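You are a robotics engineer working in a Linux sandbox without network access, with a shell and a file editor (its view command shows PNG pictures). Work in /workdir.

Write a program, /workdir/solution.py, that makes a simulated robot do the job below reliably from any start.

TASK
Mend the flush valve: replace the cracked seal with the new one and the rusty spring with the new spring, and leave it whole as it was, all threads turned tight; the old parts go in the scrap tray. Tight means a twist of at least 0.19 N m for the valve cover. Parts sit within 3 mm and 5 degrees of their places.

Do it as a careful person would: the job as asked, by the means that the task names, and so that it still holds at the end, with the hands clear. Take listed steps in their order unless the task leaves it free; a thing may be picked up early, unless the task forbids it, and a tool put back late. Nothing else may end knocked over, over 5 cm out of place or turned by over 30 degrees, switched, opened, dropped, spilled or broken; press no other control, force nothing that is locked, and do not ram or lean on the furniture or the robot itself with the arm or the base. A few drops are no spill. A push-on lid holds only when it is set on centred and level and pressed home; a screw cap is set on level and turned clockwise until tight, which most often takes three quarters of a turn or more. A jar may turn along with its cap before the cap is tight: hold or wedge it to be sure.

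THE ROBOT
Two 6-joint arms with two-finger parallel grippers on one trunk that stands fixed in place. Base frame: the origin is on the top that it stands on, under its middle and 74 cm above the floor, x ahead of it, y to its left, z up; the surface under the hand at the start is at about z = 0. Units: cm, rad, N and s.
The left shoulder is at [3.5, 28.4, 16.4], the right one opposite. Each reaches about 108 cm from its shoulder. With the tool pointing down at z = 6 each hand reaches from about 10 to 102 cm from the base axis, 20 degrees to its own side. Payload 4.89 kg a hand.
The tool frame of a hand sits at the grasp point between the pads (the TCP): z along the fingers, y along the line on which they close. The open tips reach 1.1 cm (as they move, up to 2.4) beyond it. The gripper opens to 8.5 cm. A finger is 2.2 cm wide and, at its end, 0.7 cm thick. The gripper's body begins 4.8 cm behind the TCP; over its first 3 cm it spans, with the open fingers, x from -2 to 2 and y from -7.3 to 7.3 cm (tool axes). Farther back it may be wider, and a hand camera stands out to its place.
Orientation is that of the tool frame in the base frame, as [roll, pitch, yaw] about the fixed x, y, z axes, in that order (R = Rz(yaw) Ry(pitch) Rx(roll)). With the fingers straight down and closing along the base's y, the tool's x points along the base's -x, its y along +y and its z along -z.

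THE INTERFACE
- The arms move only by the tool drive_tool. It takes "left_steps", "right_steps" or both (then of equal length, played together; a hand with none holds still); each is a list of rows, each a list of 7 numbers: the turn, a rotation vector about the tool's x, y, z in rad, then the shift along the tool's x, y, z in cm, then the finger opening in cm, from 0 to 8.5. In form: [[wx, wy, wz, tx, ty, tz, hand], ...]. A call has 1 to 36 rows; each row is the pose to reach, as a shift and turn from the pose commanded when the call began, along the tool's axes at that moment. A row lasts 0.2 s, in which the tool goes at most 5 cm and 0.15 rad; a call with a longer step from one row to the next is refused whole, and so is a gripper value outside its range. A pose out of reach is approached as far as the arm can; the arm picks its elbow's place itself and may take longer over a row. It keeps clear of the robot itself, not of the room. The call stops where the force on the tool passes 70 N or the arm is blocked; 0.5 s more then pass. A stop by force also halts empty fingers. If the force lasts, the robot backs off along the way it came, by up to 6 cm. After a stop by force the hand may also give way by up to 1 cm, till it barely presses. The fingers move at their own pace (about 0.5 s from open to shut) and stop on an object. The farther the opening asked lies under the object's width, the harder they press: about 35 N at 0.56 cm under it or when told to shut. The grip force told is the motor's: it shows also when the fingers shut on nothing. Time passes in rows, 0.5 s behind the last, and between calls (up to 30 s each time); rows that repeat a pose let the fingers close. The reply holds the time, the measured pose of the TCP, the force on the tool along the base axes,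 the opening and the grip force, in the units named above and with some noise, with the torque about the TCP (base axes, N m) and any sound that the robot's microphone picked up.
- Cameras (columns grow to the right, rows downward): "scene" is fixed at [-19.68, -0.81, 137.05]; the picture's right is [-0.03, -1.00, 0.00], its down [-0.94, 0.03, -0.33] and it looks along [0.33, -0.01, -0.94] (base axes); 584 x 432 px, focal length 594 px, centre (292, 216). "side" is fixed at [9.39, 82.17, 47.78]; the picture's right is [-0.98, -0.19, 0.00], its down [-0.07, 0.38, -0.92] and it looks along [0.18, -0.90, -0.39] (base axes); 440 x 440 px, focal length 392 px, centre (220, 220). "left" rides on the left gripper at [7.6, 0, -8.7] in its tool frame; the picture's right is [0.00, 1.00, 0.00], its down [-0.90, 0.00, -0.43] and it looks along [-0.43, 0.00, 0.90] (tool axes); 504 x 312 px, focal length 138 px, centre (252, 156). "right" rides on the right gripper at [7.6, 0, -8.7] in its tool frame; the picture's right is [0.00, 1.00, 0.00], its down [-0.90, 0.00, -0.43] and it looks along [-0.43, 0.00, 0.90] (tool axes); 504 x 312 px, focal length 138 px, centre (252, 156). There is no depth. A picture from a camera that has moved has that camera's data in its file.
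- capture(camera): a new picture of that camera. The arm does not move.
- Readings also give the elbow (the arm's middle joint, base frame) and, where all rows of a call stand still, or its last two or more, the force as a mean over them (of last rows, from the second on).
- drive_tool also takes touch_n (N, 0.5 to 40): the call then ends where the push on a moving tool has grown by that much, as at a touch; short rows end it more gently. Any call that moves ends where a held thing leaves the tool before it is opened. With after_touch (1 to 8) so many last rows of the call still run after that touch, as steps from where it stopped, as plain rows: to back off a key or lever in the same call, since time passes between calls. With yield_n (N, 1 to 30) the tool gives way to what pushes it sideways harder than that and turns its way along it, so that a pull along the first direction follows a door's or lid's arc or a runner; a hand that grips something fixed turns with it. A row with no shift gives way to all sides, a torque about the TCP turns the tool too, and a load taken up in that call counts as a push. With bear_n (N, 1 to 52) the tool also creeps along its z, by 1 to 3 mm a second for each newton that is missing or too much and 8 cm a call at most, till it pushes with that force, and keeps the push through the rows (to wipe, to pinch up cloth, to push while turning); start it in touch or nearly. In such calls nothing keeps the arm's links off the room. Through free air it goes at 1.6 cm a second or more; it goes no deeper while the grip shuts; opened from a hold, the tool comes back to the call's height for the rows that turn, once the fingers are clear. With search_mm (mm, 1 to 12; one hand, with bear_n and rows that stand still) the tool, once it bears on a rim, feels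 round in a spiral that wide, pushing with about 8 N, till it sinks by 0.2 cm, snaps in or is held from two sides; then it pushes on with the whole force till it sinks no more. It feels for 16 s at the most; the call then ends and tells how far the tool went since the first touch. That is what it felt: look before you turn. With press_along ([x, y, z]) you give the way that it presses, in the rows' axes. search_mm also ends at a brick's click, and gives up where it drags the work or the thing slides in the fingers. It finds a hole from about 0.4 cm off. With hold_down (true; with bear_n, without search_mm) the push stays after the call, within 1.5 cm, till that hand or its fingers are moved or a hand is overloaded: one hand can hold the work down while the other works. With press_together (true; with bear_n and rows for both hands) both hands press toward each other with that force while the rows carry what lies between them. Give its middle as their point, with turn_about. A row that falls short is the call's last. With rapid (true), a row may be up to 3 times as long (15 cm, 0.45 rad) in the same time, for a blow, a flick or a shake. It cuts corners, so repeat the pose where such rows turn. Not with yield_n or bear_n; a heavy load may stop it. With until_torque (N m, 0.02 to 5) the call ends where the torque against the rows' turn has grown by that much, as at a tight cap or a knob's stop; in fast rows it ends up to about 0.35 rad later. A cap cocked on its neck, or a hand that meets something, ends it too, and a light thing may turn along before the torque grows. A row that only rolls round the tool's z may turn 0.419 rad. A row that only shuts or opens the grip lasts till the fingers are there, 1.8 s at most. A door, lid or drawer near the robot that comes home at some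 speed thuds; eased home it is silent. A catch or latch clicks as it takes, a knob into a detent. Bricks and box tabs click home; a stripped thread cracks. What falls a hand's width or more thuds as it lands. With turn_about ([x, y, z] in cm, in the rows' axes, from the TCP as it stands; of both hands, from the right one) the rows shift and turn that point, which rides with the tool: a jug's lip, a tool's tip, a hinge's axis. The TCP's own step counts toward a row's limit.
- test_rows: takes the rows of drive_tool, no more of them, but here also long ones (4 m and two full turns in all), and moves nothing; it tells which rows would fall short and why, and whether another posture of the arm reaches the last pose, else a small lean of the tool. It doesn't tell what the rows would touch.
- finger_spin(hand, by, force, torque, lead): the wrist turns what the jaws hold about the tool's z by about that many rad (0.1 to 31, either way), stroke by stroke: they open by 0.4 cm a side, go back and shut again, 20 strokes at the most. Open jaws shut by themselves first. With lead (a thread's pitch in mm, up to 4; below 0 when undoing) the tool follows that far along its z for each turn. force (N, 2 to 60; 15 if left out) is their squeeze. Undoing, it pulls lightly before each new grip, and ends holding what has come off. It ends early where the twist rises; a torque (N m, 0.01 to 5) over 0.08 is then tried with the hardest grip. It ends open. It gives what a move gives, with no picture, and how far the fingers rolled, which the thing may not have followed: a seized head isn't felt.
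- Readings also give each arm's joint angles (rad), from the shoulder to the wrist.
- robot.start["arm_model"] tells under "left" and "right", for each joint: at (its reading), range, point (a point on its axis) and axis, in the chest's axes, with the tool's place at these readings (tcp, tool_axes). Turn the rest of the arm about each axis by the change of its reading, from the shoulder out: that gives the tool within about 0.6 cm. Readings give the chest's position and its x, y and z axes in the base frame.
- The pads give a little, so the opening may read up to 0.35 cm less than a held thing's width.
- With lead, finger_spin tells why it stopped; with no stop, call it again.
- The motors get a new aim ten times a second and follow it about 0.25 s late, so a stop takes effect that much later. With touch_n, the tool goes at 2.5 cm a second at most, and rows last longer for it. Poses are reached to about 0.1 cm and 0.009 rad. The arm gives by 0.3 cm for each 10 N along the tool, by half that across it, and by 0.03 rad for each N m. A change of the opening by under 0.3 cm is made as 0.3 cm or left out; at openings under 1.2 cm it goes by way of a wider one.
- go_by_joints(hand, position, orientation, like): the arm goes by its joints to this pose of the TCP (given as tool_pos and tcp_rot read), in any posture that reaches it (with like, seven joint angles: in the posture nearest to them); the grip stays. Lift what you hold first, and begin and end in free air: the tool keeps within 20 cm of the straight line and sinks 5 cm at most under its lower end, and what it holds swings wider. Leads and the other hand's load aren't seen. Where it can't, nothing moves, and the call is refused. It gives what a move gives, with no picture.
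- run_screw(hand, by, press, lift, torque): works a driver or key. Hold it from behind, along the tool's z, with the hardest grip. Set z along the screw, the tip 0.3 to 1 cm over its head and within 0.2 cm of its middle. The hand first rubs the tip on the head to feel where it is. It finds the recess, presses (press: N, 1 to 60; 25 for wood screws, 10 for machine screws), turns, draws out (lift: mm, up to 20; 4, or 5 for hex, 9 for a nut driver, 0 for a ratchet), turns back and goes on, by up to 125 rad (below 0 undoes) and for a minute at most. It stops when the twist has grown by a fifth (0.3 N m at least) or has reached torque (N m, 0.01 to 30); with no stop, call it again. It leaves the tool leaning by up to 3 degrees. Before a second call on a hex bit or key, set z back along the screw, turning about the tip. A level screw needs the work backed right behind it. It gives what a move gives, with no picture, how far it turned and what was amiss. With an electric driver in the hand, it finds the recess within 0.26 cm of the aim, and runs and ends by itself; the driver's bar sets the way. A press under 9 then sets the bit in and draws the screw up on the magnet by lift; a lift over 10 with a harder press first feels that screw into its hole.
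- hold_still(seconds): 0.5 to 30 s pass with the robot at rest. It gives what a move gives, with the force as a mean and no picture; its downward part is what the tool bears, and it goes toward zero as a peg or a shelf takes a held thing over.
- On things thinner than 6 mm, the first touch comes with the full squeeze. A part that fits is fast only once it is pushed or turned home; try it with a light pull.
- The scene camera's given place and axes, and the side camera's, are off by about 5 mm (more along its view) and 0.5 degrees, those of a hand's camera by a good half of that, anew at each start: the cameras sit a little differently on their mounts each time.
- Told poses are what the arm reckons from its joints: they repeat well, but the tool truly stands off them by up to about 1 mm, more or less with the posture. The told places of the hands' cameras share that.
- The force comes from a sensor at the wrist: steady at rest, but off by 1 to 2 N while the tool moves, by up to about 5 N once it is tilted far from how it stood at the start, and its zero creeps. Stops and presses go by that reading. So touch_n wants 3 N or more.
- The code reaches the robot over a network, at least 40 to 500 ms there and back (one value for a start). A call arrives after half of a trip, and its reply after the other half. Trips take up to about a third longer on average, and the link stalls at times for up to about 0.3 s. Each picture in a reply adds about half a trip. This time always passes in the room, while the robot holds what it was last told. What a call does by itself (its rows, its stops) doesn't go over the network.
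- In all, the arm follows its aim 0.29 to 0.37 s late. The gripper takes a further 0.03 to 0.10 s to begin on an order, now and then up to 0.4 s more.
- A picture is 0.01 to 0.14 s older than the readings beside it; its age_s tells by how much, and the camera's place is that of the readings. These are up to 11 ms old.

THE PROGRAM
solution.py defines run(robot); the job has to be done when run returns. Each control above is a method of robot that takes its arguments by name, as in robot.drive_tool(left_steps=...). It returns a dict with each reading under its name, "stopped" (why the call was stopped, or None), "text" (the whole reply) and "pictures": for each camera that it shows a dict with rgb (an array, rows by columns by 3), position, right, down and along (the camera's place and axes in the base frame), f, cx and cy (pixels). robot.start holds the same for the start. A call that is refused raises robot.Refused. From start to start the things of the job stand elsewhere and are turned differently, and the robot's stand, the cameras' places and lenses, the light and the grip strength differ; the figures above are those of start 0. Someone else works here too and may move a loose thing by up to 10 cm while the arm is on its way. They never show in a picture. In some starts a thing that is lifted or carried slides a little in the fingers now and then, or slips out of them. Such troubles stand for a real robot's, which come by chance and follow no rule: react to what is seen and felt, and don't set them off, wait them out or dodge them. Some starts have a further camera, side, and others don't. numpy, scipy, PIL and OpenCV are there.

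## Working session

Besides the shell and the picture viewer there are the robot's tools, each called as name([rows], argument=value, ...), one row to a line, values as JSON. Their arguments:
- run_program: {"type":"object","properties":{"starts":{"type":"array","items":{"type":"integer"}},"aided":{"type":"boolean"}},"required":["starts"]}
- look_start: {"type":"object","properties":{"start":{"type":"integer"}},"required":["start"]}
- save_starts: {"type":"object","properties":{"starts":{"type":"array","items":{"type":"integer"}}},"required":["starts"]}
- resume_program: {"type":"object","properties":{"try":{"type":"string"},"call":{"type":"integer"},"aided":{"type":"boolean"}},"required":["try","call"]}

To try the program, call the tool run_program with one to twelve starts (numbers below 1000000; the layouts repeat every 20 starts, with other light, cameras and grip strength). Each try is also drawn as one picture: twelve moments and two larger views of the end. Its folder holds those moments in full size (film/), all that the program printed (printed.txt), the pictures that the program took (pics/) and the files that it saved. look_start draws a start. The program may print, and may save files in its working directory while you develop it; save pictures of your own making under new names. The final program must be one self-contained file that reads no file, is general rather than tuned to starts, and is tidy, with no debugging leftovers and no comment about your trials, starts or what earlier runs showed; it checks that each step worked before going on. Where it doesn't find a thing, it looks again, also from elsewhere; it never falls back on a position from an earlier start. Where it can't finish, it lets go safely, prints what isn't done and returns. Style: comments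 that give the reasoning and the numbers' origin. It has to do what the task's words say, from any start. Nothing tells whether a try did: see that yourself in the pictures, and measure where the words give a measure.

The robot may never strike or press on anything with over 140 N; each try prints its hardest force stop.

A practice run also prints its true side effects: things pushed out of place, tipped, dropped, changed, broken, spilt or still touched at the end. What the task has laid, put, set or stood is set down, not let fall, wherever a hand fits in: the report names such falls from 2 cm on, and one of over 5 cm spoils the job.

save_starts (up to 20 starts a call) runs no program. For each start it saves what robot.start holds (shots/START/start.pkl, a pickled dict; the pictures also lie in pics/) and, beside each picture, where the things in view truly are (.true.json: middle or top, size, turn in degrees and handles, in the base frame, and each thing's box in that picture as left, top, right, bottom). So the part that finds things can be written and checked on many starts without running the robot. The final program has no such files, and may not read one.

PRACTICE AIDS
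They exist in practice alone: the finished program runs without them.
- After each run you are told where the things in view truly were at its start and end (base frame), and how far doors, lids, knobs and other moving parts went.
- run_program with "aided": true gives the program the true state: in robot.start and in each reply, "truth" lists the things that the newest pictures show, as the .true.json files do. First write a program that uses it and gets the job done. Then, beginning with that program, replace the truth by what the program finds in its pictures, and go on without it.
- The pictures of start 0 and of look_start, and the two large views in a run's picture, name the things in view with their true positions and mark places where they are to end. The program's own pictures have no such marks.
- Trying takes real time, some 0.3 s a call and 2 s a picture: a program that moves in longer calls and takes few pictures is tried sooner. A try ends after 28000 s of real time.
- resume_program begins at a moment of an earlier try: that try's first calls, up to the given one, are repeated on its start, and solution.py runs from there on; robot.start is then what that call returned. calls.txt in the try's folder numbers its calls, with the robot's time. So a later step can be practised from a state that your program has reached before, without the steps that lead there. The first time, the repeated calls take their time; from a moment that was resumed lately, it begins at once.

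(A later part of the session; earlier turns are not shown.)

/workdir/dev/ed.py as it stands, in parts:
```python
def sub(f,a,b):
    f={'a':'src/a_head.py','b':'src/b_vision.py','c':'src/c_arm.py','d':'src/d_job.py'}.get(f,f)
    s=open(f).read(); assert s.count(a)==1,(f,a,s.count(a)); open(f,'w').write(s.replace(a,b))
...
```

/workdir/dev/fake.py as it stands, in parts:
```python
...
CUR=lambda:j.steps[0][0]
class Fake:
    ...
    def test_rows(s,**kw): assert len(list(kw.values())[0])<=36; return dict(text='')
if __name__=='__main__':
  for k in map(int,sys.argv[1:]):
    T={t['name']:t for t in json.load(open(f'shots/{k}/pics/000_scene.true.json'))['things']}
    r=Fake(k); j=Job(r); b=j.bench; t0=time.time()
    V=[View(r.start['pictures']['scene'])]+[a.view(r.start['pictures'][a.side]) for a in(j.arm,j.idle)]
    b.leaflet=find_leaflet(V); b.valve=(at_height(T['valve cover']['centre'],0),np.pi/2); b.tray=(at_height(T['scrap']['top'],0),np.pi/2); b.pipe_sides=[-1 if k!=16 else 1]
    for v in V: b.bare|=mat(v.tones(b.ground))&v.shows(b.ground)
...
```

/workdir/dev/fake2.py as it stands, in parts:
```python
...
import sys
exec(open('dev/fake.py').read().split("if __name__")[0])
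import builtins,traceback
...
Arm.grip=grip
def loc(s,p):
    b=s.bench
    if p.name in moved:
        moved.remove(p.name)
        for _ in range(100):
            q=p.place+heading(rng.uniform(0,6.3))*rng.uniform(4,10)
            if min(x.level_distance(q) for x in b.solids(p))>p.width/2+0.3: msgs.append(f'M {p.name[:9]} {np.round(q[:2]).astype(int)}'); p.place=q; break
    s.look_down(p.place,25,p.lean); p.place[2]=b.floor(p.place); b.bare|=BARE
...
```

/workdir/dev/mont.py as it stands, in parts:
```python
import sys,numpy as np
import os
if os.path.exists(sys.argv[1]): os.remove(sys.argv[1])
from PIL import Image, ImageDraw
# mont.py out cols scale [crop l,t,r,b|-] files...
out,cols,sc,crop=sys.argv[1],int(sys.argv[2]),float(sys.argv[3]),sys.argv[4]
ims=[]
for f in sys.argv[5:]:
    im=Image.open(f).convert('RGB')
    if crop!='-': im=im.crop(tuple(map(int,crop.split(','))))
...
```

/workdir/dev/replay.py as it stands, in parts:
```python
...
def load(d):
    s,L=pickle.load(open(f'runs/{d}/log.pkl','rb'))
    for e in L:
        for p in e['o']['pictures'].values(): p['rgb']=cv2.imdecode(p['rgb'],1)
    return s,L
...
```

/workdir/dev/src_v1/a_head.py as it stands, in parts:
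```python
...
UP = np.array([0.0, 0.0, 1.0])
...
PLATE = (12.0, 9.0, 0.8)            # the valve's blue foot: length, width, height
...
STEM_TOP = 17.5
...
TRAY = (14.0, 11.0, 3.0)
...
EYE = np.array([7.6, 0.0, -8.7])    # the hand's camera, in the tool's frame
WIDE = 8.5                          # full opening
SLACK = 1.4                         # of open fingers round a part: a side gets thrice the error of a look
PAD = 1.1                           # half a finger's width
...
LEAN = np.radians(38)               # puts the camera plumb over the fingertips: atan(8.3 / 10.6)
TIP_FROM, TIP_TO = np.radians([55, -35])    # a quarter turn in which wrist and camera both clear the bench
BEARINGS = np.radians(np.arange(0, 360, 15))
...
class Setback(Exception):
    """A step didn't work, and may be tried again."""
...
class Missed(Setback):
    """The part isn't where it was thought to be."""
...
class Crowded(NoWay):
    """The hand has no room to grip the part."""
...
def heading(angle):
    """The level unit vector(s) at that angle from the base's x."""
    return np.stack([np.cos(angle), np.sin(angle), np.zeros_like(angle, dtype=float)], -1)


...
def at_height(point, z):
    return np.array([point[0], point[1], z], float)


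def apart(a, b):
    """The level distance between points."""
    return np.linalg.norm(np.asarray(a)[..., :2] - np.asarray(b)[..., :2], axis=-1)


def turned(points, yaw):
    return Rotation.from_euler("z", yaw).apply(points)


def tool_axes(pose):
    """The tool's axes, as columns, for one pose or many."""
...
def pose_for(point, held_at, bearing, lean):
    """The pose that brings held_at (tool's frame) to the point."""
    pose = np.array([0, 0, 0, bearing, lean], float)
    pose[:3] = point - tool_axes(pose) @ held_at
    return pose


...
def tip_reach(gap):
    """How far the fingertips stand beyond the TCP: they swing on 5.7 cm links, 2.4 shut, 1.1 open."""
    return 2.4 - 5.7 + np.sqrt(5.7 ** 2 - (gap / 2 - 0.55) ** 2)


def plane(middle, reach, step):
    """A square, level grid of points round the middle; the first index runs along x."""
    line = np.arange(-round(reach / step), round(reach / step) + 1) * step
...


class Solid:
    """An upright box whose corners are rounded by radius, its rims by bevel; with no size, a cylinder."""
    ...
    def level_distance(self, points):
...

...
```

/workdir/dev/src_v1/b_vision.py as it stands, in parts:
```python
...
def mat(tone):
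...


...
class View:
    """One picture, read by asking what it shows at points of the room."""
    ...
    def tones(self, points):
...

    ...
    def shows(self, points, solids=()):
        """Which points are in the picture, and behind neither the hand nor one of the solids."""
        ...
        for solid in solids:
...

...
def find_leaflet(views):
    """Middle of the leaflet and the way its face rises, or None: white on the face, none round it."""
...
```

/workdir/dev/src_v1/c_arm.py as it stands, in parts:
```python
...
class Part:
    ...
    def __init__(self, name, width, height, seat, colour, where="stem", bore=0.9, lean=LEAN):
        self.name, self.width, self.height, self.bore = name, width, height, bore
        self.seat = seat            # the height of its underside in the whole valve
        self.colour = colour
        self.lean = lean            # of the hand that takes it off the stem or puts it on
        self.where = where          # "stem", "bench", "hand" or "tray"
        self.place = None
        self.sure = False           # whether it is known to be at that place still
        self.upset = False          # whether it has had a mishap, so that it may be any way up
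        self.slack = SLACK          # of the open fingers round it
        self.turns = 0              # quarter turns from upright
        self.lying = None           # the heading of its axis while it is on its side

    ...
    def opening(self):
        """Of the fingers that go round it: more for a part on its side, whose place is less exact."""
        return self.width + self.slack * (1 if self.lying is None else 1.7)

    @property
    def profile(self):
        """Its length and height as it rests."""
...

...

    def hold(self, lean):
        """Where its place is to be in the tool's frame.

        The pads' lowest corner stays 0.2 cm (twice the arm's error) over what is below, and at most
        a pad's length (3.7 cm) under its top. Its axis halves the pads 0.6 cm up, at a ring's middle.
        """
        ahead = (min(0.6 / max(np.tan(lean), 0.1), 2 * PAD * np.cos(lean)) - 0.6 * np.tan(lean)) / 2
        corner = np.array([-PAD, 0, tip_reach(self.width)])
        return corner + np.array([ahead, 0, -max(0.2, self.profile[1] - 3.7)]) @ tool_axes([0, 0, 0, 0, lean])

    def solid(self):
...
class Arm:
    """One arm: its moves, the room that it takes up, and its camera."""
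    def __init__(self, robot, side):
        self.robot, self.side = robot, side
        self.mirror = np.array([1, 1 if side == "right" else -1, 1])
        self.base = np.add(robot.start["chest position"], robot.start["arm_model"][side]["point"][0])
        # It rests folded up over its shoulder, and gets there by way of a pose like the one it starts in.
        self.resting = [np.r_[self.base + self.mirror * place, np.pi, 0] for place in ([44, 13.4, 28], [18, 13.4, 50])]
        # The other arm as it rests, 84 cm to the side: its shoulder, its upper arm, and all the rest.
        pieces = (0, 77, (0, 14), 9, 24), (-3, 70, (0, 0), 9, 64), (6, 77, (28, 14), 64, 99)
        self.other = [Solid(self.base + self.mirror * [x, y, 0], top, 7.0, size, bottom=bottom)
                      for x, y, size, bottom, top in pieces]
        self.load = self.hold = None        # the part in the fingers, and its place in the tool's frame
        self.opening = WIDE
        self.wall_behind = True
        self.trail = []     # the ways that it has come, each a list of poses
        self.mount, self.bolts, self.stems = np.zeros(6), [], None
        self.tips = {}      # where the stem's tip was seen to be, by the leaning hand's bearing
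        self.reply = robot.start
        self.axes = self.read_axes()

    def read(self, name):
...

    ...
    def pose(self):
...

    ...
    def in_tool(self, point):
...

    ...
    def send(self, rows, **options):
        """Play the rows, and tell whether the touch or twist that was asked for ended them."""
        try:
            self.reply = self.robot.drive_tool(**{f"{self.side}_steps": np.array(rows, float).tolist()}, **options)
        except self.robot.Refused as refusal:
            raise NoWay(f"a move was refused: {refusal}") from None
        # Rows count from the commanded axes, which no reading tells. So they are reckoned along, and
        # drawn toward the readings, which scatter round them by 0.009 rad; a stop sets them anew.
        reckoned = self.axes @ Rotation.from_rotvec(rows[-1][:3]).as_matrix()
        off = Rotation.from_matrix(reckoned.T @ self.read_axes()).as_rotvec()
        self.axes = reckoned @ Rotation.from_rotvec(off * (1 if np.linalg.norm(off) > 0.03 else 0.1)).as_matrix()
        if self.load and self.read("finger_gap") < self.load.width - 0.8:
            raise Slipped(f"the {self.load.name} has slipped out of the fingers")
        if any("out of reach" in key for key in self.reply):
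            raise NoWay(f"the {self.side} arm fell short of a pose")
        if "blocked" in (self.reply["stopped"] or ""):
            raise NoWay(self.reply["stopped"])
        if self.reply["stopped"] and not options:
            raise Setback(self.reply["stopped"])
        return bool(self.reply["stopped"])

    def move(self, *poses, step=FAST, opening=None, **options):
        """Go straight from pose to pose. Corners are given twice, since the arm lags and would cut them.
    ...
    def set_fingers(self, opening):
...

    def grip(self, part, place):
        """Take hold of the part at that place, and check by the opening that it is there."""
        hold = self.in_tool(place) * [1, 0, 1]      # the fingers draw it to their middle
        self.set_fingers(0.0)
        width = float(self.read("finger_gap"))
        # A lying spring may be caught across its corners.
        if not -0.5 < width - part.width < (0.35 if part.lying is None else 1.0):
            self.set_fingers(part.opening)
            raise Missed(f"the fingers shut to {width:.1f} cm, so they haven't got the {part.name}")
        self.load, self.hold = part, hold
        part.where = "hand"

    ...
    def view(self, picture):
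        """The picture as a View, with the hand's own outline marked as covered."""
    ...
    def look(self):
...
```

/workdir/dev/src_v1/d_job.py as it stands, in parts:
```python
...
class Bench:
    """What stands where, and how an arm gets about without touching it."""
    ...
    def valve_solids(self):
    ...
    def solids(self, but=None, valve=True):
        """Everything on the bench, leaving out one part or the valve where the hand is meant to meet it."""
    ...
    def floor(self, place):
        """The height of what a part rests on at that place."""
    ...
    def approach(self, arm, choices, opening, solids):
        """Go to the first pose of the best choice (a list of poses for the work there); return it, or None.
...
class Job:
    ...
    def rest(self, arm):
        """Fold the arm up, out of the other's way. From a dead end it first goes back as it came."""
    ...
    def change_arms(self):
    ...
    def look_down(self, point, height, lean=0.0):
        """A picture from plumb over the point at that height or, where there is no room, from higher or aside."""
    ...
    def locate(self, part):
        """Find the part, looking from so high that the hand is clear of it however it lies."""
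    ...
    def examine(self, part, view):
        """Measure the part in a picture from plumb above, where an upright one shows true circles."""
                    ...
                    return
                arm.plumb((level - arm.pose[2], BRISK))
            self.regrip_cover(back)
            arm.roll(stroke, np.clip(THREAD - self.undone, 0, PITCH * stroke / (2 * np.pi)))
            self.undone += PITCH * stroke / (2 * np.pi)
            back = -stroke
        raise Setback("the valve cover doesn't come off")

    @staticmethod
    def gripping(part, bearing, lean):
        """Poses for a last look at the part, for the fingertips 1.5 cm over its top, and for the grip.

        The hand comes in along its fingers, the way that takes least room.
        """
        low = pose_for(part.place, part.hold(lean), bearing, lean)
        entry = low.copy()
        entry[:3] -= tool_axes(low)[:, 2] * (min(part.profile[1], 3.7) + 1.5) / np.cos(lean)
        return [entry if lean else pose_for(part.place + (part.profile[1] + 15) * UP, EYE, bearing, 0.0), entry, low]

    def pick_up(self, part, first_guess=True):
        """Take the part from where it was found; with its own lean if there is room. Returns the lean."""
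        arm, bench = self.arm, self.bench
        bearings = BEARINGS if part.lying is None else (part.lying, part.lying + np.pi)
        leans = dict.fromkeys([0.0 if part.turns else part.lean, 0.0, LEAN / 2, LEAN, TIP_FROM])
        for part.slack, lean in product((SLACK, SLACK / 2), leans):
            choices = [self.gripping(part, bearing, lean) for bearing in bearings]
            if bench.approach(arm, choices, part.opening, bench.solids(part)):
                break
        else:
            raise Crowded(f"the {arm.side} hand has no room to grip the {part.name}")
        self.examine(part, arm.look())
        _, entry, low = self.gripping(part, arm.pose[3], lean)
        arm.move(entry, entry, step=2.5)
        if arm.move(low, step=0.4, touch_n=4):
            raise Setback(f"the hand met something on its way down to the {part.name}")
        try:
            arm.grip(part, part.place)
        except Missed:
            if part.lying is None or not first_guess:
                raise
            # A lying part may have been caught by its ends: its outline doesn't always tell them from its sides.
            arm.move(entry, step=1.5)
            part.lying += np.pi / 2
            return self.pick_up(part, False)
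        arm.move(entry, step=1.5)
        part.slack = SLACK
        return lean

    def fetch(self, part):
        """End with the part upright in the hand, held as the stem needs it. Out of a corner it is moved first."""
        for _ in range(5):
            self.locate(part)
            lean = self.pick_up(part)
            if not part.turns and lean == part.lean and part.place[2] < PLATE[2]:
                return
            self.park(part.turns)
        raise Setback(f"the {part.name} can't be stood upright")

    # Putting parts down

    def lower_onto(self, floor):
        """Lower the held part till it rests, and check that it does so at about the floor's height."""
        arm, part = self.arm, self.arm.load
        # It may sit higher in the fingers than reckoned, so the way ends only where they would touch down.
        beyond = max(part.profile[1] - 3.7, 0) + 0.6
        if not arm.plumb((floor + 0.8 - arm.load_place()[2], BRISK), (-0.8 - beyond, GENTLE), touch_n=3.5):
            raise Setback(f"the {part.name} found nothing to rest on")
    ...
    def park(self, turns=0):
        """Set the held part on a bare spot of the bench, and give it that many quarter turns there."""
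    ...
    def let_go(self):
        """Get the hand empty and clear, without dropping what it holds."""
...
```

```bash
cd /workdir && cat > dev/fallen.py <<'E'
# Dry runs of fetch() for parts that have fallen near the valve, in any posture.
import sys
exec(open('dev/fake.py').read().split("if __name__")[0])
import builtins,traceback,collections
cv2.setNumThreads(1)
Arm.learn=lambda *a:None; Job.examine=lambda *a:None; Bench.review=lambda *a:None
og=Arm.grip
class W:
    def __init__(s,w): s.width=w
def grip(s,p,pl):
    global CUR; CUR=lambda:W(getattr(p,'span',p.width)); og(s,p,pl)
Arm.grip=grip
Job.locate=lambda s,p:s.look_down(p.place,25,p.lean)
cache={}; tally=collections.Counter()
for seed in range(int(sys.argv[1]),int(sys.argv[2])):
    k=seed%20; rng=np.random.default_rng(seed)
    T={t['name']:t for t in json.load(open(f'shots/{k}/pics/000_scene.true.json'))['things']}
    r=Fake(k); j=Job(r); b=j.bench; t0=time.time()
    if k not in cache:
        V=[View(r.start['pictures']['scene'])]+[a.view(r.start['pictures'][a.side]) for a in(j.arm,j.idle)]
        for v in V: b.bare|=mat(v.tones(b.ground))&v.shows(b.ground)
        cache[k]=find_leaflet(V),b.bare.copy()
    b.leaflet,b.bare=cache[k][0],cache[k][1].copy()
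    b.valve=(at_height(T['valve cover']['centre'],0),np.pi/2); b.tray=(at_height(T['scrap']['top'],0),np.pi/2); b.pipe_sides=[-1 if k!=16 else 1]
    for a in(j.arm,j.idle): a.stems=(b.valve[0],)*2
    j.arm.wall_behind=j.idle.wall_behind=not b.leaflet or b.leaflet[0][0]<6
    if k==16: j.arm,j.idle=j.idle,j.arm
    Arm.look=lambda s:1
    p=[j.new_seal,j.piston,j.strainer,j.new_spring,j.retainer,j.cover,j.button][rng.integers(7)]
    for o in b.parts: o.where='stem' if o.seat<p.seat and o is not j.cover or (p is j.button) or (p is j.cover and o is not j.button) else 'bench'
    p.where='bench'; p.upset=True
    if rng.random()<0.5: p.turns,p.lying=1,rng.uniform(0,np.pi)
    q=b.valve[0]+heading(rng.uniform(0,6.3))*rng.uniform(4,18)
    # footprint
    if p.lying is None: F=heading(np.arange(16)*np.pi/8)*p.width/2
    else: F=turned([[a*p.height/2,c*p.width/2,0] for a in np.linspace(-1,1,5) for c in np.linspace(-1,1,5)],p.lying)
    plate=Solid(b.valve[0],0,size=PLATE,yaw=np.pi/2); on=plate.level_distance(q)<-0.5 and p is not j.cover
    S=[s for s in b.solids(p,valve=False) if s.bottom==0]+[Solid(b.valve[0],1,2.3)]+[plate]*(not on)+[Solid(b.tray[0],0,size=TRAY,yaw=np.pi/2)]
    if p is j.cover: S+=b.valve_solids()[2:3]
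    G=plane(q,10,0.2).reshape(-1,3); ok=np.ones(len(G),bool)
    for s in S: ok&=s.level_distance(G[:,None]+F).min(1)>0
    if not ok.any(): continue
    q=G[ok][apart(G[ok],q).argmin()]
    if on and plate.level_distance(q)>-0.2: continue
    p.place,p.sure=at_height(q,b.floor(q)),True
    desc=f"{seed} {p.name} {np.round(q[:2]-b.valve[0][:2],1)} at {np.round(q[:2])} z{p.place[2]} lying {p.lying and round(np.degrees(p.lying))}"
    msgs=[]; print=lambda *a:msgs.append(str(a[0])); done=False
    try:
        j.rest(j.idle)
        for _ in range(2):
            try: j.fetch(p); done=True; break
            except Setback as e: msgs.append(str(e)); j.let_go(); j.change_arms()
    except Exception: msgs.append(traceback.format_exc())
    print=builtins.print
    tally['None' not in desc,done]+=1
    if not done: print(desc,[m[4:30] if 'Trace' not in m else m for m in msgs],flush=True)
print('(lying,done)',dict(tally))
E
(timeout 560 python dev/fallen.py 0 150 > /tmp/f1.txt 2>&1 & timeout 560 python dev/fallen.py 150 300 > /tmp/f2.txt 2>&1; wait); cat /tmp/f1.txt /tmp/f2.txt | cut -c1-170
```

```text
0 valve cover [14.5  2.2] at [34.  2.] z0.0 lying 7 ["valve cover can't be stood", "valve cover can't be stood"]
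2 valve cover [10.4  6.8] at [35. -8.] z0.0 lying 147 ["valve cover can't be stood", "valve cover can't be stood"]
3 valve cover [-7.8 -5.9] at [ 12. -16.] z0.0 lying 144 ["valve cover can't be stood", "valve cover can't be stood"]
6 new spring [-12.6  12.6] at [7. 8.] z0.0 lying 66 ["new spring can't be stood ", "new spring can't be stood "]
9 strainer [  2.6 -13.8] at [ 27. -29.] z0.0 lying 109 ["strainer can't be stood up", "strainer can't be stood up"]
10 valve cover [6.6 9. ] at [31.  4.] z0.0 lying 149 ["valve cover can't be stood", "valve cover can't be stood"]
11 new seal [6.6 1.1] at [31. -4.] z0.0 lying 108 ['right hand has no room to ', 'left hand has no room to g']
14 piston [ 8.4 -9.9] at [28. -5.] z0.0 lying 126 ["piston can't be stood upri", "piston can't be stood upri"]
15 push button [-2.6  3.8] at [12.  9.] z0.8 lying None ['right hand has no room to ', 'left hand has no room to g']
16 new spring [-7.4 10.3] at [18. 15.] z0.0 lying 17 ["new spring can't be stood ", "new spring can't be stood "]
17 valve cover [-8.   5.1] at [16.  5.] z0.0 lying 100 ["valve cover can't be stood", "valve cover can't be stood"]
20 push button [-9.6 -1.5] at [10. -1.] z0.0 lying 22 ['right hand has no room to ', 'left hand has no room to g']
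22 valve cover [-5.9 -9.8] at [ 18. -25.] z0.0 lying 16 ['right hand has no room to ', 'left hand has no room to g']
24 strainer [-11.9  -0.6] at [ 7. -1.] z0.0 lying 103 ['right hand has no room to ', 'left hand has no room to g']
25 new spring [-2.7  3. ] at [17.  3.] z0.8 lying 39 ['right hand has no room to ', 'left hand has no room to g']
26 push button [ -3.4 -15. ] at [ 16. -20.] z0.0 lying 12 ["push button can't be stood", "push button can't be stood"]
27 new seal [-7.7 15.2] at [17.  5.] z0.0 lying 22 ["new seal can't be stood up", "new seal can't be stood up"]
28 spring retainer [ 0.5 -4.4] at [20. -4.] z0.8 lying None ['right hand has no room to ', 'left hand has no room to g']
30 new seal [-12.4  -8.3] at [ 12. -13.] z0.0 lying 17 ["new seal can't be stood up", "new seal can't be stood up"]
31 new spring [-13.3   2.2] at [11. -3.] z0.0 lying 121 ["new spring can't be stood ", "new spring can't be stood "]
35 new seal [ 5.5 -1.7] at [20.  3.] z0.0 lying 168 ['right hand has no room to ', 'left hand has no room to g']
36 strainer [-11.2   7.7] at [15. 13.] z0.0 lying 161 ["strainer can't be stood up", "strainer can't be stood up"]
38 piston [-11.2 -12.9] at [ 13. -28.] z0.0 lying 130 ["piston can't be stood upri", "piston can't be stood upri"]
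40 new spring [ 5.5 -1.7] at [25. -2.] z0.0 lying None ['right hand has no room to ', 'left hand has no room to g']
42 new seal [-1.7 -5.1] at [ 23. -20.] z0.8 lying 155 ['right hand has no room to ', 'left hand has no room to g']
43 new spring [  6.6 -10.3] at [ 26. -20.] z0.0 lying 4 ["new spring can't be stood ", "new spring can't be stood "]
44 spring retainer [ 6.2 -1.1] at [25. -1.] z0.0 lying 73 ['right hand has no room to ', 'left hand has no room to g']
46 new spring [-12.2 -12. ] at [  7. -17.] z0.0 lying 49 ["new spring can't be stood ", "new spring can't be stood "]
48 new seal [-12.9  -1.3] at [ 6. -1.] z0.0 lying None ['right hand has no room to ', 'left hand has no room to g']
51 strainer [ 2.5 14.8] at [27. 10.] z0.0 lying 46 ["strainer can't be stood up", "strainer can't be stood up"]
56 strainer [ -1.7 -11.5] at [24. -6.] z0.0 lying 177 ["strainer can't be stood up", "strainer can't be stood up"]
57 new seal [-5.2  8. ] at [19.  8.] z0.0 lying 151 ["new seal can't be stood up", "new seal can't be stood up"]
60 piston [16.1 -0.7] at [35. -1.] z0.0 lying 10 ['right hand has no room to ', 'left hand has no room to g']
67 valve cover [-3.7 11.8] at [21.  2.] z0.0 lying 93 ["valve cover can't be stood", "valve cover can't be stood"]
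72 push button [10.5  9.2] at [35. 14.] z0.0 lying 42 ["push button can't be stood", "push button can't be stood"]
73 valve cover [ 9.5 -1.7] at [ 29. -12.] z0.0 lying 48 ['right hand has no room to ', 'left hand has no room to g']
75 spring retainer [ -6.7 -15.7] at [  8. -11.] z0.0 lying 120 ['right hand has no room to ', 'left hand has no room to g']
79 new seal [5.5 1.2] at [ 25. -14.] z0.0 lying 166 ['right hand has no room to ', 'left hand has no room to g']
80 push button [-10.   -6.9] at [ 9. -7.] z0.0 lying 7 ["push button can't be stood", "push button can't be stood"]
81 new seal [-7.8 -6.6] at [ 17. -12.] z0.0 lying 164 ["new seal can't be stood up", "new seal can't be stood up"]
83 valve cover [-3.8 10.4] at [16.  0.] z0.0 lying 113 ["valve cover can't be stood", "valve cover can't be stood"]
85 spring retainer [-14.6   3.7] at [5. 4.] z0.0 lying 83 ['right hand has no room to ', 'left hand has no room to g']
86 push button [-6.4  6.5] at [13.  2.] z0.0 lying 111 ['right hand has no room to ', 'left hand has no room to g']
89 push button [-0.5 -4.3] at [ 24. -19.] z0.8 lying None ['right hand has no room to ', 'left hand has no room to g']
92 new spring [-2.3  3.9] at [22.  9.] z0.8 lying 63 ['right hand has no room to ', 'left hand has no room to g']
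97 new seal [ 6.5 -0.8] at [31. -1.] z0.0 lying 94 ['right hand has no room to ', 'left hand has no room to g']
101 strainer [-6.8 -4.5] at [18. -9.] z0.0 lying 141 ['right hand has no room to ', 'left hand has no room to g']
103 new spring [ 10.4 -12.2] at [ 30. -22.] z0.0 lying 33 ["new spring can't be stood ", "new spring can't be stood "]
106 new spring [-14.5   1.4] at [ 5. -4.] z0.0 lying 22 ['right hand has no room to ', 'left hand has no room to g']
107 new seal [ -0.9 -10.8] at [ 23. -21.] z0.0 lying 90 ['right hand has no room to ', "new seal can't be stood up"]
111 new spring [ -7.9 -12.4] at [ 16. -17.] z0.0 lying 91 ["new spring can't be stood ", "new spring can't be stood "]
113 strainer [-7.9 -6.8] at [ 11. -17.] z0.0 lying 26 ['right hand has no room to ', 'left hand has no room to g']
114 piston [ -3.4 -12. ] at [16. -7.] z0.0 lying 78 ["piston can't be stood upri", "piston can't be stood upri"]
117 new seal [-7.2  8.6] at [17.  9.] z0.0 lying 109 ["new seal can't be stood up", "new seal can't be stood up"]
120 strainer [ -6.7 -10. ] at [ 13. -10.] z0.0 lying 45 ['right hand has no room to ', 'left hand has no room to g']
121 piston [-10.7  -6.1] at [ 14. -11.] z0.0 lying 148 ["piston can't be stood upri", "piston can't be stood upri"]
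122 push button [ 3.9 15. ] at [28.  0.] z0.0 lying 68 ["push button can't be stood", "push button can't be stood"]
123 new seal [3.8 7.1] at [23. -3.] z0.0 lying 40 ["new seal can't be stood up", 'e is no room for the new s']
125 new spring [2.3 4.9] at [22.  5.] z0.8 lying 70 ["new spring can't be stood ", "new spring can't be stood "]
127 new spring [ 7.2 -4.4] at [ 31. -14.] z0.0 lying 54 ["new spring can't be stood ", "new spring can't be stood "]
128 spring retainer [-6.   2.9] at [13.  3.] z0.0 lying 78 ['right hand has no room to ', 'left hand has no room to g']
129 new spring [11.7 -9.1] at [ 36. -24.] z0.0 lying 162 ["new spring can't be stood ", "new spring can't be stood "]
130 valve cover [-12.2   7.9] at [12.  3.] z0.0 lying 55 ["valve cover can't be stood", "valve cover can't be stood"]
135 new spring [ 7.1 -0.5] at [21.  5.] z0.0 lying 162 ["new spring can't be stood ", "new spring can't be stood "]
136 push button [-10.9  11.3] at [15. 16.] z0.0 lying 21 ["push button can't be stood", "push button can't be stood"]
137 new spring [-7.4 -7.5] at [17. -8.] z0.0 lying 77 ["new spring can't be stood ", "new spring can't be stood "]
139 new spring [3.2 3.9] at [ 22. -11.] z0.8 lying None ['right hand has no room to ', 'left hand has no room to g']
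142 new seal [14.4 -3.4] at [ 39. -18.] z0.0 lying 117 ["new seal can't be stood up", "new seal can't be stood up"]
144 strainer [6.8 4.5] at [26.  4.] z0.0 lying 54 ['right hand has no room to ', 'left hand has no room to g']
145 new spring [ 4.1 15.8] at [23. 16.] z0.0 lying 157 ["new spring can't be stood ", "new spring can't be stood "]
146 push button [-9.  14.1] at [10.  9.] z0.0 lying 76 ["push button can't be stood", "push button can't be stood"]
149 strainer [ -0.6 -10.4] at [ 24. -25.] z0.0 lying 40 ['right hand has no room to ', 'left hand has no room to g']
(lying,done) {(True, False): 66, (False, True): 78, (False, False): 6}
151 valve cover [-4.2 -9.9] at [ 20. -15.] z0.0 lying 128 ["valve cover can't be stood", "valve cover can't be stood"]
152 spring retainer [-11.2  -2.9] at [13.  2.] z0.0 lying 9 ['right hand has no room to ', 'left hand has no room to g']
156 push button [6.8 3.4] at [32.  8.] z0.0 lying 18 ["push button can't be stood", "push button can't be stood"]
162 new spring [ 1.6 -3.7] at [ 26. -19.] z0.8 lying 116 ["new spring can't be stood ", "new spring can't be stood "]
163 new spring [ 2.3 -7.3] at [ 22. -17.] z0.0 lying 102 ['right hand has no room to ', "new spring can't be stood "]
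164 new spring [3.4 5.5] at [23.  5.] z0.8 lying 66 ["new spring can't be stood ", "new spring can't be stood "]
166 push button [ 2.  17.1] at [21. 12.] z0.0 lying 127 ["push button can't be stood", "push button can't be stood"]
168 strainer [  4.5 -11.6] at [ 24. -12.] z0.0 lying 147 ["strainer can't be stood up", "strainer can't be stood up"]
176 piston [ 10.7 -11.2] at [36. -6.] z0.0 lying 168 ["piston can't be stood upri", "piston can't be stood upri"]
177 spring retainer [-15.   -3.9] at [ 9. -4.] z0.0 lying 107 ["spring retainer can't be s", "spring retainer can't be s"]
178 new spring [ 0.6 -7.9] at [ 25. -23.] z0.0 lying 1 ['right hand has no room to ', 'left hand has no room to g']
180 piston [-6.5 -2.3] at [13. -2.] z0.0 lying None ['right hand has no room to ', 'left hand has no room to g']
182 valve cover [-4.5 14.3] at [20. -1.] z0.0 lying 86 ["valve cover can't be stood", "valve cover can't be stood"]
183 push button [-1.9 -4.8] at [ 17. -15.] z0.8 lying None ['right hand has no room to ', 'left hand has no room to g']
187 spring retainer [-5.4 15. ] at [19.  5.] z0.0 lying 91 ["spring retainer can't be s", "spring retainer can't be s"]
189 strainer [ 2.9 -5.2] at [ 27. -20.] z0.8 lying 83 ['right hand has no room to ', "strainer can't be stood up"]
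190 strainer [ -6.8 -10.1] at [ 17. -15.] z0.0 lying 178 ["strainer can't be stood up", "strainer can't be stood up"]
193 spring retainer [3.3 3.6] at [23. -6.] z0.8 lying 127 ['right hand has no room to ', 'left hand has no room to g']
195 piston [-4.  11.8] at [10. 17.] z0.0 lying 141 ['right hand has no room to ', "piston can't be stood upri"]
196 piston [ 6.4 -2.4] at [32.  3.] z0.0 lying 131 ['left hand has no room to g', 'right hand has no room to ']
202 piston [-3.1 -8. ] at [ 21. -23.] z0.0 lying 147 ['right hand has no room to ', 'left hand has no room to g']
203 strainer [1.  8.4] at [20. -2.] z0.0 lying 16 ['right hand has no room to ', 'left hand has no room to g']
205 new spring [3.6 9.2] at [23.  9.] z0.0 lying 148 ["new spring can't be stood ", "new spring can't be stood "]
206 new spring [-7.3 14.8] at [12. 10.] z0.0 lying 179 ["new spring can't be stood ", "new spring can't be stood "]
207 new seal [-13.6  -7.1] at [ 11. -17.] z0.0 lying 159 ["new seal can't be stood up", "new seal can't be stood up"]
209 spring retainer [-1.6 -3.8] at [ 23. -19.] z0.8 lying None ['right hand has no room to ', 'left hand has no room to g']
211 piston [-5.3 -6.7] at [ 19. -12.] z0.0 lying 38 ['right hand has no room to ', 'left hand has no room to g']
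212 new seal [ 1.5 -6.6] at [26. -2.] z0.0 lying 87 ["new seal can't be stood up", "new seal can't be stood up"]
214 new seal [ 8.7 -5.9] at [28. -1.] z0.0 lying 9 ["new seal can't be stood up", "new seal can't be stood up"]
215 push button [ 6.9 -9. ] at [21. -4.] z0.0 lying 179 ["push button can't be stood", "push button can't be stood"]
219 piston [ 7.1 -0.4] at [ 26. -15.] z0.0 lying 146 ["piston can't be stood upri", "piston can't be stood upri"]
220 valve cover [ 8.9 -5.6] at [28. -6.] z0.0 lying 161 ["valve cover can't be stood", "valve cover can't be stood"]
221 strainer [-4.  -7.7] at [ 20. -13.] z0.0 lying 162 ['right hand has no room to ', 'left hand has no room to g']
223 strainer [-5.3 12.7] at [14.  3.] z0.0 lying 122 ["strainer can't be stood up", 'e is no room for the strai']
224 valve cover [11.6  9.6] at [31. 10.] z0.0 lying 111 ["valve cover can't be stood", "valve cover can't be stood"]
225 push button [ 1.6 13.1] at [21. 13.] z0.0 lying 180 ["push button can't be stood", "push button can't be stood"]
227 strainer [-11.1  11.4] at [13.  1.] z0.0 lying 31 ["strainer can't be stood up", "strainer can't be stood up"]
228 spring retainer [-3.  14.2] at [16. 14.] z0.0 lying 90 ["spring retainer can't be s", "spring retainer can't be s"]
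234 new spring [-3.4 10.5] at [16. 15.] z0.0 lying 51 ["new spring can't be stood ", "new spring can't be stood "]
235 spring retainer [13.3  9.7] at [28. 15.] z0.0 lying 12 ["spring retainer can't be s", "spring retainer can't be s"]
236 new spring [-0.8 -9.6] at [25. -5.] z0.0 lying 166 ["new spring can't be stood ", "new spring can't be stood "]
237 valve cover [  4.1 -15. ] at [ 28. -15.] z0.0 lying 37 ["valve cover can't be stood", "valve cover can't be stood"]
239 valve cover [-13.6   8.1] at [ 6. -7.] z0.0 lying 128 ["valve cover can't be stood", "valve cover can't be stood"]
240 push button [-9.9  5.5] at [9. 5.] z0.0 lying 43 ["push button can't be stood", "push button can't be stood"]
241 new spring [-6.4  3.2] at [18. -2.] z0.0 lying 133 ['right hand has no room to ', 'left hand has no room to g']
244 push button [-4.3 -7. ] at [15. -7.] z0.0 lying 61 ['right hand has no room to ', 'left hand has no room to g']
245 push button [8.1 7.1] at [27.  7.] z0.0 lying 21 ["push button can't be stood", "push button can't be stood"]
246 spring retainer [ -2.6 -14.5] at [ 17. -20.] z0.0 lying 141 ["spring retainer can't be s", "spring retainer can't be s"]
249 spring retainer [ 5.8 -1.7] at [ 30. -17.] z0.0 lying None ['right hand has no room to ', 'left hand has no room to g']
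255 piston [-9.3 -7.6] at [ 5. -3.] z0.0 lying 140 ["piston can't be stood upri", "piston can't be stood upri"]
261 new spring [ 5.6 -4.2] at [30. -9.] z0.0 lying None ['right hand has no room to ', 'left hand has no room to g']
263 valve cover [-8.5 -5.6] at [ 11. -16.] z0.0 lying 14 ['right hand has no room to ', 'left hand has no room to g']
264 new seal [11.   2.3] at [30.  2.] z0.0 lying 62 ["new seal can't be stood up", "new seal can't be stood up"]
265 valve cover [ -1.6 -15.2] at [ 18. -15.] z0.0 lying 145 ["valve cover can't be stood", "valve cover can't be stood"]
266 strainer [-0.7  8.7] at [19.  4.] z0.0 lying 164 ['right hand has no room to ', 'left hand has no room to g']
267 spring retainer [11.4  1.6] at [36. -8.] z0.0 lying 148 ["spring retainer can't be s", "spring retainer can't be s"]
269 push button [ 6.7 -3.8] at [ 31. -19.] z0.0 lying 43 ['right hand has no room to ', 'left hand has no room to g']
272 new seal [-2.6 -7.5] at [22. -2.] z0.0 lying 118 ['right hand has no room to ', 'left hand has no room to g']
274 new spring [ 7.9 -9. ] at [27. -4.] z0.0 lying 83 ["new spring can't be stood ", "new spring can't be stood "]
276 spring retainer [ 3.7 -4.7] at [29.  0.] z0.8 lying 55 ['left hand has no room to g', 'right hand has no room to ']
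277 new seal [12.  3.] at [36.  3.] z0.0 lying 79 ["new seal can't be stood up", "new seal can't be stood up"]
278 new spring [-6.5 -4.2] at [ 18. -19.] z0.0 lying 51 ['right hand has no room to ', 'left hand has no room to g']
279 spring retainer [5.8 3.9] at [ 25. -11.] z0.0 lying None ['right hand has no room to ', 'left hand has no room to g']
282 valve cover [-5.3 -7.9] at [ 19. -23.] z0.0 lying 130 ["valve cover can't be stood", "valve cover can't be stood"]
283 new seal [12.8  0.1] at [ 32. -10.] z0.0 lying 82 ["new seal can't be stood up", 'e is no room for the new s']
284 piston [ 8.1 -4. ] at [27. -4.] z0.0 lying 109 ["piston can't be stood upri", "piston can't be stood upri"]
285 valve cover [9.3 3.8] at [29.  4.] z0.0 lying 173 ["valve cover can't be stood", "valve cover can't be stood"]
288 piston [ 5.5 -4.5] at [25. -5.] z0.0 lying 165 ['right hand has no room to ', 'left hand has no room to g']
289 spring retainer [ 4.9 15.8] at [29.  1.] z0.0 lying 53 ["spring retainer can't be s", "spring retainer can't be s"]
290 piston [8.1 8.7] at [32.  4.] z0.0 lying 62 ["piston can't be stood upri", "piston can't be stood upri"]
291 new seal [11.2  3.2] at [36. -2.] z0.0 lying 134 ["new seal can't be stood up", "new seal can't be stood up"]
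294 new seal [-6.  -6.8] at [13. -2.] z0.0 lying None ['right hand has no room to ', 'left hand has no room to g']
295 piston [ 5.7 -3.8] at [20.  1.] z0.0 lying 173 ['right hand has no room to ', 'left hand has no room to g']
296 new seal [6.5 7.5] at [32. 12.] z0.0 lying 50 ["new seal can't be stood up", "new seal can't be stood up"]
297 piston [-2.   7.6] at [22.  8.] z0.0 lying 54 ['right hand has no room to ', 'left hand has no room to g']
299 valve cover [ -2.3 -12.7] at [ 17. -28.] z0.0 lying 5 ["valve cover can't be stood", "valve cover can't be stood"]
(lying,done) {(False, True): 74, (True, False): 69, (False, False): 7}
```

```bash
cd /workdir && cat dev/ed.py && python - <<'E'
exec(open('dev/ed.py').read())
sub('c','''        self.slack = SLACK          # of the open fingers round it
''','''        # How it is gripped: its measure between the fingers, their slack when open, and how much higher than usual.
        self.span, self.slack, self.rise = self.usual_grip = width, SLACK, 0.0
''')
sub('c','''        return self.width + self.slack * (1 if self.lying is None else 1.7)
''','''        return self.span + self.slack * (1 if self.lying is None else 1.7)
''')
sub('c','''    def hold(self, lean):
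''','''    def grips(self):
        """Each (span, slack, rise) that can take it from the bench, surest first.

        The rises get the fingertips over the plate's bolts and over its edge. The pads have to
        keep 0.5 cm of an upright face, or to pass the middle of a round side by as much.
        """
        spans = [self.width] + [self.height] * (self.lying is not None and self.height + 2 * SLACK < WIDE)
        for rise, slack, span in product((0.0, 0.3, 1.1), (SLACK, SLACK / 2), spans):
            if rise + 0.2 + 0.5 <= self.profile[1] / (2 if self.lying is not None and span == self.width else 1):
                yield span, slack, rise

    def hold(self, lean):
''')
sub('c','''        corner = np.array([-PAD, 0, tip_reach(self.width)])
        return corner + np.array([ahead, 0, -max(0.2, self.profile[1] - 3.7)]) @ tool_axes([0, 0, 0, 0, lean])
''','''        corner, over = np.array([-PAD, 0, tip_reach(self.span)]), max(0.2 + self.rise, self.profile[1] - 3.7)
        return corner + np.array([ahead, 0, -over]) @ tool_axes([0, 0, 0, 0, lean])
''')
sub('c','self.read("finger_gap") < self.load.width - 0.8','self.read("finger_gap") < self.load.span - 0.8')
sub('c','-0.5 < width - part.width <','-0.5 < width - part.span <')
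span('d','''        """Take the part from where it was found; with its own lean if there is room. Returns the lean."""''','''        else:
            raise Crowded''','''        """Take the part from where it was found, and tell whether there was room to hold it as the stem needs."""
        arm, bench = self.arm, self.bench
        leans = dict.fromkeys([0.0 if part.turns else part.lean, 0.0, LEAN / 2, LEAN, TIP_FROM])
        for (part.span, part.slack, part.rise), lean in product(part.grips(), leans):
            ends = np.pi / 2 * (part.span != part.width)
            bearings = BEARINGS if part.lying is None else part.lying + ends + np.array([0, np.pi])
            choices = [self.gripping(part, bearing, lean) for bearing in bearings]
            if bench.approach(arm, choices, part.opening, bench.solids(part)):
                break
''')
E
sed -n '/def pick_up/,/Putting parts down/p' src/d_job.py
```

```text
def sub(f,a,b):
    f={'a':'src/a_head.py','b':'src/b_vision.py','c':'src/c_arm.py','d':'src/d_job.py'}.get(f,f)
    s=open(f).read(); assert s.count(a)==1,(f,a,s.count(a)); open(f,'w').write(s.replace(a,b))
def span(f,a,b,new):
    f={'a':'src/a_head.py','b':'src/b_vision.py','c':'src/c_arm.py','d':'src/d_job.py'}.get(f,f)
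    s=open(f).read(); assert s.count(a)==1,(f,a,s.count(a)); i=s.index(a); j=s.index(b,i+1) if b else len(s); open(f,'w').write(s[:i]+new+s[j:])
    def pick_up(self, part, first_guess=True):
        """Take the part from where it was found, and tell whether there was room to hold it as the stem needs."""
        arm, bench = self.arm, self.bench
        leans = dict.fromkeys([0.0 if part.turns else part.lean, 0.0, LEAN / 2, LEAN, TIP_FROM])
        for (part.span, part.slack, part.rise), lean in product(part.grips(), leans):
            ends = np.pi / 2 * (part.span != part.width)
            bearings = BEARINGS if part.lying is None else part.lying + ends + np.array([0, np.pi])
            choices = [self.gripping(part, bearing, lean) for bearing in bearings]
            if bench.approach(arm, choices, part.opening, bench.solids(part)):
                break
        else:
            raise Crowded(f"the {arm.side} hand has no room to grip the {part.name}")
        self.examine(part, arm.look())
        _, entry, low = self.gripping(part, arm.pose[3], lean)
        arm.move(entry, entry, step=2.5)
        if arm.move(low, step=0.4, touch_n=4):
            raise Setback(f"the hand met something on its way down to the {part.name}")
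        try:
            arm.grip(part, part.place)
        except Missed:
            if part.lying is None or not first_guess:
                raise
            # A lying part may have been caught by its ends: its outline doesn't always tell them from its sides.
            arm.move(entry, step=1.5)
            part.lying += np.pi / 2
            return self.pick_up(part, False)
        arm.move(entry, step=1.5)
        part.slack = SLACK
        return lean

    def fetch(self, part):
        """End with the part upright in the hand, held as the stem needs it. Out of a corner it is moved first."""
        for _ in range(5):
            self.locate(part)
            lean = self.pick_up(part)
            if not part.turns and lean == part.lean and part.place[2] < PLATE[2]:
                return
            self.park(part.turns)
        raise Setback(f"the {part.name} can't be stood upright")

    # Putting parts down
```

```bash
cd /workdir && cp dev/src_v1/*.py src/ && python - <<'E'
exec(open('dev/ed.py').read())
sub('c','''        self.slack = SLACK          # of the open fingers round it
''','')
sub('c','''        return self.width + self.slack * (1 if self.lying is None else 1.7)
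''','''        return self.width + SLACK * (1 if self.lying is None else 1.7)
''')
sub('c','''    def hold(self, lean):
''','''    def grips(self):
        """The ways to take it from the bench, surest first: (opening, its span between the pads, their rise).

        On its side it can also be taken by its ends. A rise gets the fingertips over the plate's bolts
        or its edge, but they have to keep 0.5 cm of an upright face, or pass a round side's middle by that.
        """
        slack = self.opening - self.width
        spans = [self.width] + [self.height] * (self.lying is not None and self.height + slack < WIDE)
        for rise, share, span in product((0.0, 0.3, 1.1), (1, 0.5), spans):
            if 0.2 + rise + 0.5 <= self.profile[1] / (2 if self.lying is not None and span == self.width else 1):
                yield span + share * slack, span, rise

    def hold(self, lean, span=None, rise=0.0):
''')
sub('c','''        corner = np.array([-PAD, 0, tip_reach(self.width)])
        return corner + np.array([ahead, 0, -max(0.2, self.profile[1] - 3.7)]) @ tool_axes([0, 0, 0, 0, lean])
''','''        corner = np.array([-PAD, 0, tip_reach(span or self.width)])
        return corner + np.array([ahead, 0, -max(0.2 + rise, self.profile[1] - 3.7)]) @ tool_axes([0, 0, 0, 0, lean])
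''')
sub('c','self.read("finger_gap") < self.load.width - 0.8','self.read("finger_gap") < self.span - 0.8')
sub('c','''        self.load = self.hold = None        # the part in the fingers, and its place in the tool's frame
''','''        self.load = self.hold = self.span = None    # the held part, its place in the tool's frame, its span
''')
span('c','''    def grip(self, part, place):''','''        part.where = "hand"''','''    def grip(self, part, place, span=None):
        """Take hold of the part at that place, and check by the opening that it is there."""
        hold = self.in_tool(place) * [1, 0, 1]      # the fingers draw it to their middle
        opening, self.span = self.opening, span or part.width
        self.set_fingers(0.0)
        width = float(self.read("finger_gap"))
        # A lying spring may be caught across its corners.
        if not -0.5 < width - self.span < (0.35 if part.lying is None else 1.0):
            self.set_fingers(opening)
            raise Missed(f"the fingers shut to {width:.1f} cm, so they haven't got the {part.name}")
        self.load, self.hold = part, hold
''')
span('d','''    @staticmethod
    def gripping(''','''    # Putting parts down''','''    @staticmethod
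    def gripping(part, bearing, lean, span, rise):
        """Poses for a last look at the part, for the fingertips 1.5 cm over its top, and for the grip.

        The hand comes in along its fingers, the way that takes least room.
        """
        low = pose_for(part.place, part.hold(lean, span, rise), bearing, lean)
        entry = low.copy()
        entry[:3] -= tool_axes(low)[:, 2] * (min(part.profile[1] - rise, 3.7) + 1.5) / np.cos(lean)
        return [entry if lean else pose_for(part.place + (part.profile[1] + 15) * UP, EYE, bearing, 0.0), entry, low]

    def pick_up(self, part, first_guess=True):
        """Take the part from where it was found. Returns lean, span and rise of the grip that had room."""
        arm, bench = self.arm, self.bench
        leans = dict.fromkeys([0.0 if part.turns else part.lean, 0.0, LEAN / 2, LEAN, TIP_FROM])
        for (opening, span, rise), lean in product(part.grips(), leans):
            bearings = BEARINGS
            if part.lying is not None:
                bearings = part.lying + np.radians([0, 180] if span == part.width else [90, 270])
            choices = [self.gripping(part, bearing, lean, span, rise) for bearing in bearings]
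            if bench.approach(arm, choices, opening, bench.solids(part)):
                break
        else:
            raise Crowded(f"the {arm.side} hand has no room to grip the {part.name}")
        self.examine(part, arm.look())
        _, entry, low = self.gripping(part, arm.pose[3], lean, span, rise)
        arm.move(entry, entry, step=2.5)
        if arm.move(low, step=0.4, touch_n=4):
            raise Setback(f"the hand met something on its way down to the {part.name}")
        try:
            arm.grip(part, part.place, span)
        except Missed:
            if part.lying is None or not first_guess:
                raise
            # A lying part's outline doesn't always tell its ends from its sides.
            arm.move(entry, step=1.5)
            part.lying += np.pi / 2
            return self.pick_up(part, False)
        arm.move(entry, step=1.5)
        return lean, span, rise

    def fetch(self, part):
        """End with the part upright in the hand, held as the stem needs it. Out of a corner it is moved first."""
        for _ in range(5):
            self.locate(part)
            if self.pick_up(part) == (part.lean, part.width, 0) and not part.turns and part.place[2] < PLATE[2]:
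                return
            self.park(part.turns if self.arm.span == part.width else 0)
        raise Setback(f"the {part.name} can't be stood upright")

''')
s=open('dev/fallen.py').read()
s=s.replace("""def grip(s,p,pl):
    global CUR; CUR=lambda:W(getattr(p,'span',p.width)); og(s,p,pl)""","""def grip(s,p,pl,span=None):
    global CUR; CUR=lambda:W(span or p.width); og(s,p,pl,span)""")
s=s.replace("Job.locate=lambda s,p:s.look_down(p.place,25,p.lean)","def loc(s,p):\n    s.look_down(p.place,25,p.lean); p.turns=int(p.lying is not None)\nJob.locate=loc")
s=s.replace("[m[4:30] if 'Trace' not in m else m for m in msgs]","[m for m in msgs if 'room to grip' not in m]")
open('dev/fallen.py','w').write(s)
s=open('dev/fake2.py').read()
s=s.replace("def grip(s,p,pl):","def grip(s,p,pl,span=None):")
open('dev/fake2.py','w').write(s)
E
(timeout 560 python dev/fallen.py 0 150 > /tmp/f1.txt 2>&1 & timeout 560 python dev/fallen.py 150 300 > /tmp/f2.txt 2>&1; wait); cat /tmp/f1.txt /tmp/f2.txt | cut -c1-130 | head -50
```

```text
15 push button [-2.6  3.8] at [12.  9.] z0.8 lying None []
22 valve cover [-5.9 -9.8] at [ 18. -25.] z0.0 lying 16 []
24 strainer [-11.9  -0.6] at [ 7. -1.] z0.0 lying 103 []
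25 new spring [-2.7  3. ] at [17.  3.] z0.8 lying 39 []
35 new seal [ 5.5 -1.7] at [20.  3.] z0.0 lying 168 []
42 new seal [-1.7 -5.1] at [ 23. -20.] z0.8 lying 155 []
44 spring retainer [ 6.2 -1.1] at [25. -1.] z0.0 lying 73 []
48 new seal [-12.9  -1.3] at [ 6. -1.] z0.0 lying None []
60 piston [16.1 -0.7] at [35. -1.] z0.0 lying 10 []
73 valve cover [ 9.5 -1.7] at [ 29. -12.] z0.0 lying 48 []
85 spring retainer [-14.6   3.7] at [5. 4.] z0.0 lying 83 []
92 new spring [-2.3  3.9] at [22.  9.] z0.8 lying 63 []
97 new seal [ 6.5 -0.8] at [31. -1.] z0.0 lying 94 []
106 new spring [-14.5   1.4] at [ 5. -4.] z0.0 lying 22 []
128 spring retainer [-6.   2.9] at [13.  3.] z0.0 lying 78 []
144 strainer [6.8 4.5] at [26.  4.] z0.0 lying 54 []
(lying,done) {(True, True): 52, (False, True): 82, (False, False): 2, (True, False): 14}
180 piston [-6.5 -2.3] at [13. -2.] z0.0 lying None []
183 push button [-1.9 -4.8] at [ 17. -15.] z0.8 lying None []
202 piston [-3.1 -8. ] at [ 21. -23.] z0.0 lying 147 []
209 spring retainer [-1.6 -3.8] at [ 23. -19.] z0.8 lying None []
221 strainer [-4.  -7.7] at [ 20. -13.] z0.0 lying 162 []
249 spring retainer [ 5.8 -1.7] at [ 30. -17.] z0.0 lying None []
263 valve cover [-8.5 -5.6] at [ 11. -16.] z0.0 lying 14 []
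279 spring retainer [5.8 3.9] at [ 25. -11.] z0.0 lying None []
(lying,done) {(False, True): 76, (True, True): 66, (False, False): 5, (True, False): 3}
```

```bash
cd /workdir && python - <<'E'
s=open('dev/fallen.py').read()
s=s.replace('''exec(open('dev/fake.py').read().split("if __name__")[0])''','''import os
X=os.environ.get('X','')
def patch(t):
    if 'v' in X: t=t.replace("return solids + [Solid(middle, 15.7, 2.9), Solid(middle, 18.9, 1.7)]","return solids + [Solid(middle, STEM_TOP+0.1, 0.5)]+[Solid(middle,p.seat+p.height+0.1,p.width/2+0.15) for p in self.parts if p.where=='stem']")
    if 'n' in X: t=t.replace("LEAN / 2, LEAN, TIP_FROM])","LEAN / 2, LEAN, TIP_FROM, -LEAN / 2, TIP_TO])")
    if 'b' in X: t=t.replace("np.radians([0, 180] if span == part.width else [90, 270])","np.radians(np.add.outer([0, 180] if span == part.width else [90, 270],[-15,0,15]).ravel())")
    return t
exec(open('dev/fake.py').read().split("if __name__")[0].replace("exec(''.join(open(f).read() for f in sorted(glob.glob('src/*.py'))))","exec(patch(''.join(open(f).read() for f in sorted(glob.glob('src/*.py')))))"))''')
s=s.replace("range(int(sys.argv[1]),int(sys.argv[2]))","(range(int(sys.argv[1]),int(sys.argv[2])) if len(sys.argv)==3 else map(int,sys.argv[1:]))")
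open('dev/fallen.py','w').write(s)
E
S=$(cat /tmp/f1.txt /tmp/f2.txt | grep -v '^(' | cut -d' ' -f1 | tr '\n' ' '); echo $S > /tmp/seeds
for X in v n b vnb; do (X=$X timeout 280 python dev/fallen.py $S | cut -d' ' -f1 | tr '\n' ' ' > /tmp/x_$X) & [ $X = n ] && wait; done; wait; for X in v n b vnb; do echo $X $(cat /tmp/x_$X); done
```

```text
v 15 24 25 35 42 44 60 73 85 92 97 106 128 180 183 202 209 249 263 279 (lying,done)
n 15 22 24 25 48 60 85 92 97 106 128 144 180 183 202 209 249 263 279 (lying,done)
b 15 24 48 73 85 92 106 128 180 183 202 209 249 279 (lying,done)
vnb 15 24 85 128 180 183 209 249 279 (lying,done)
```

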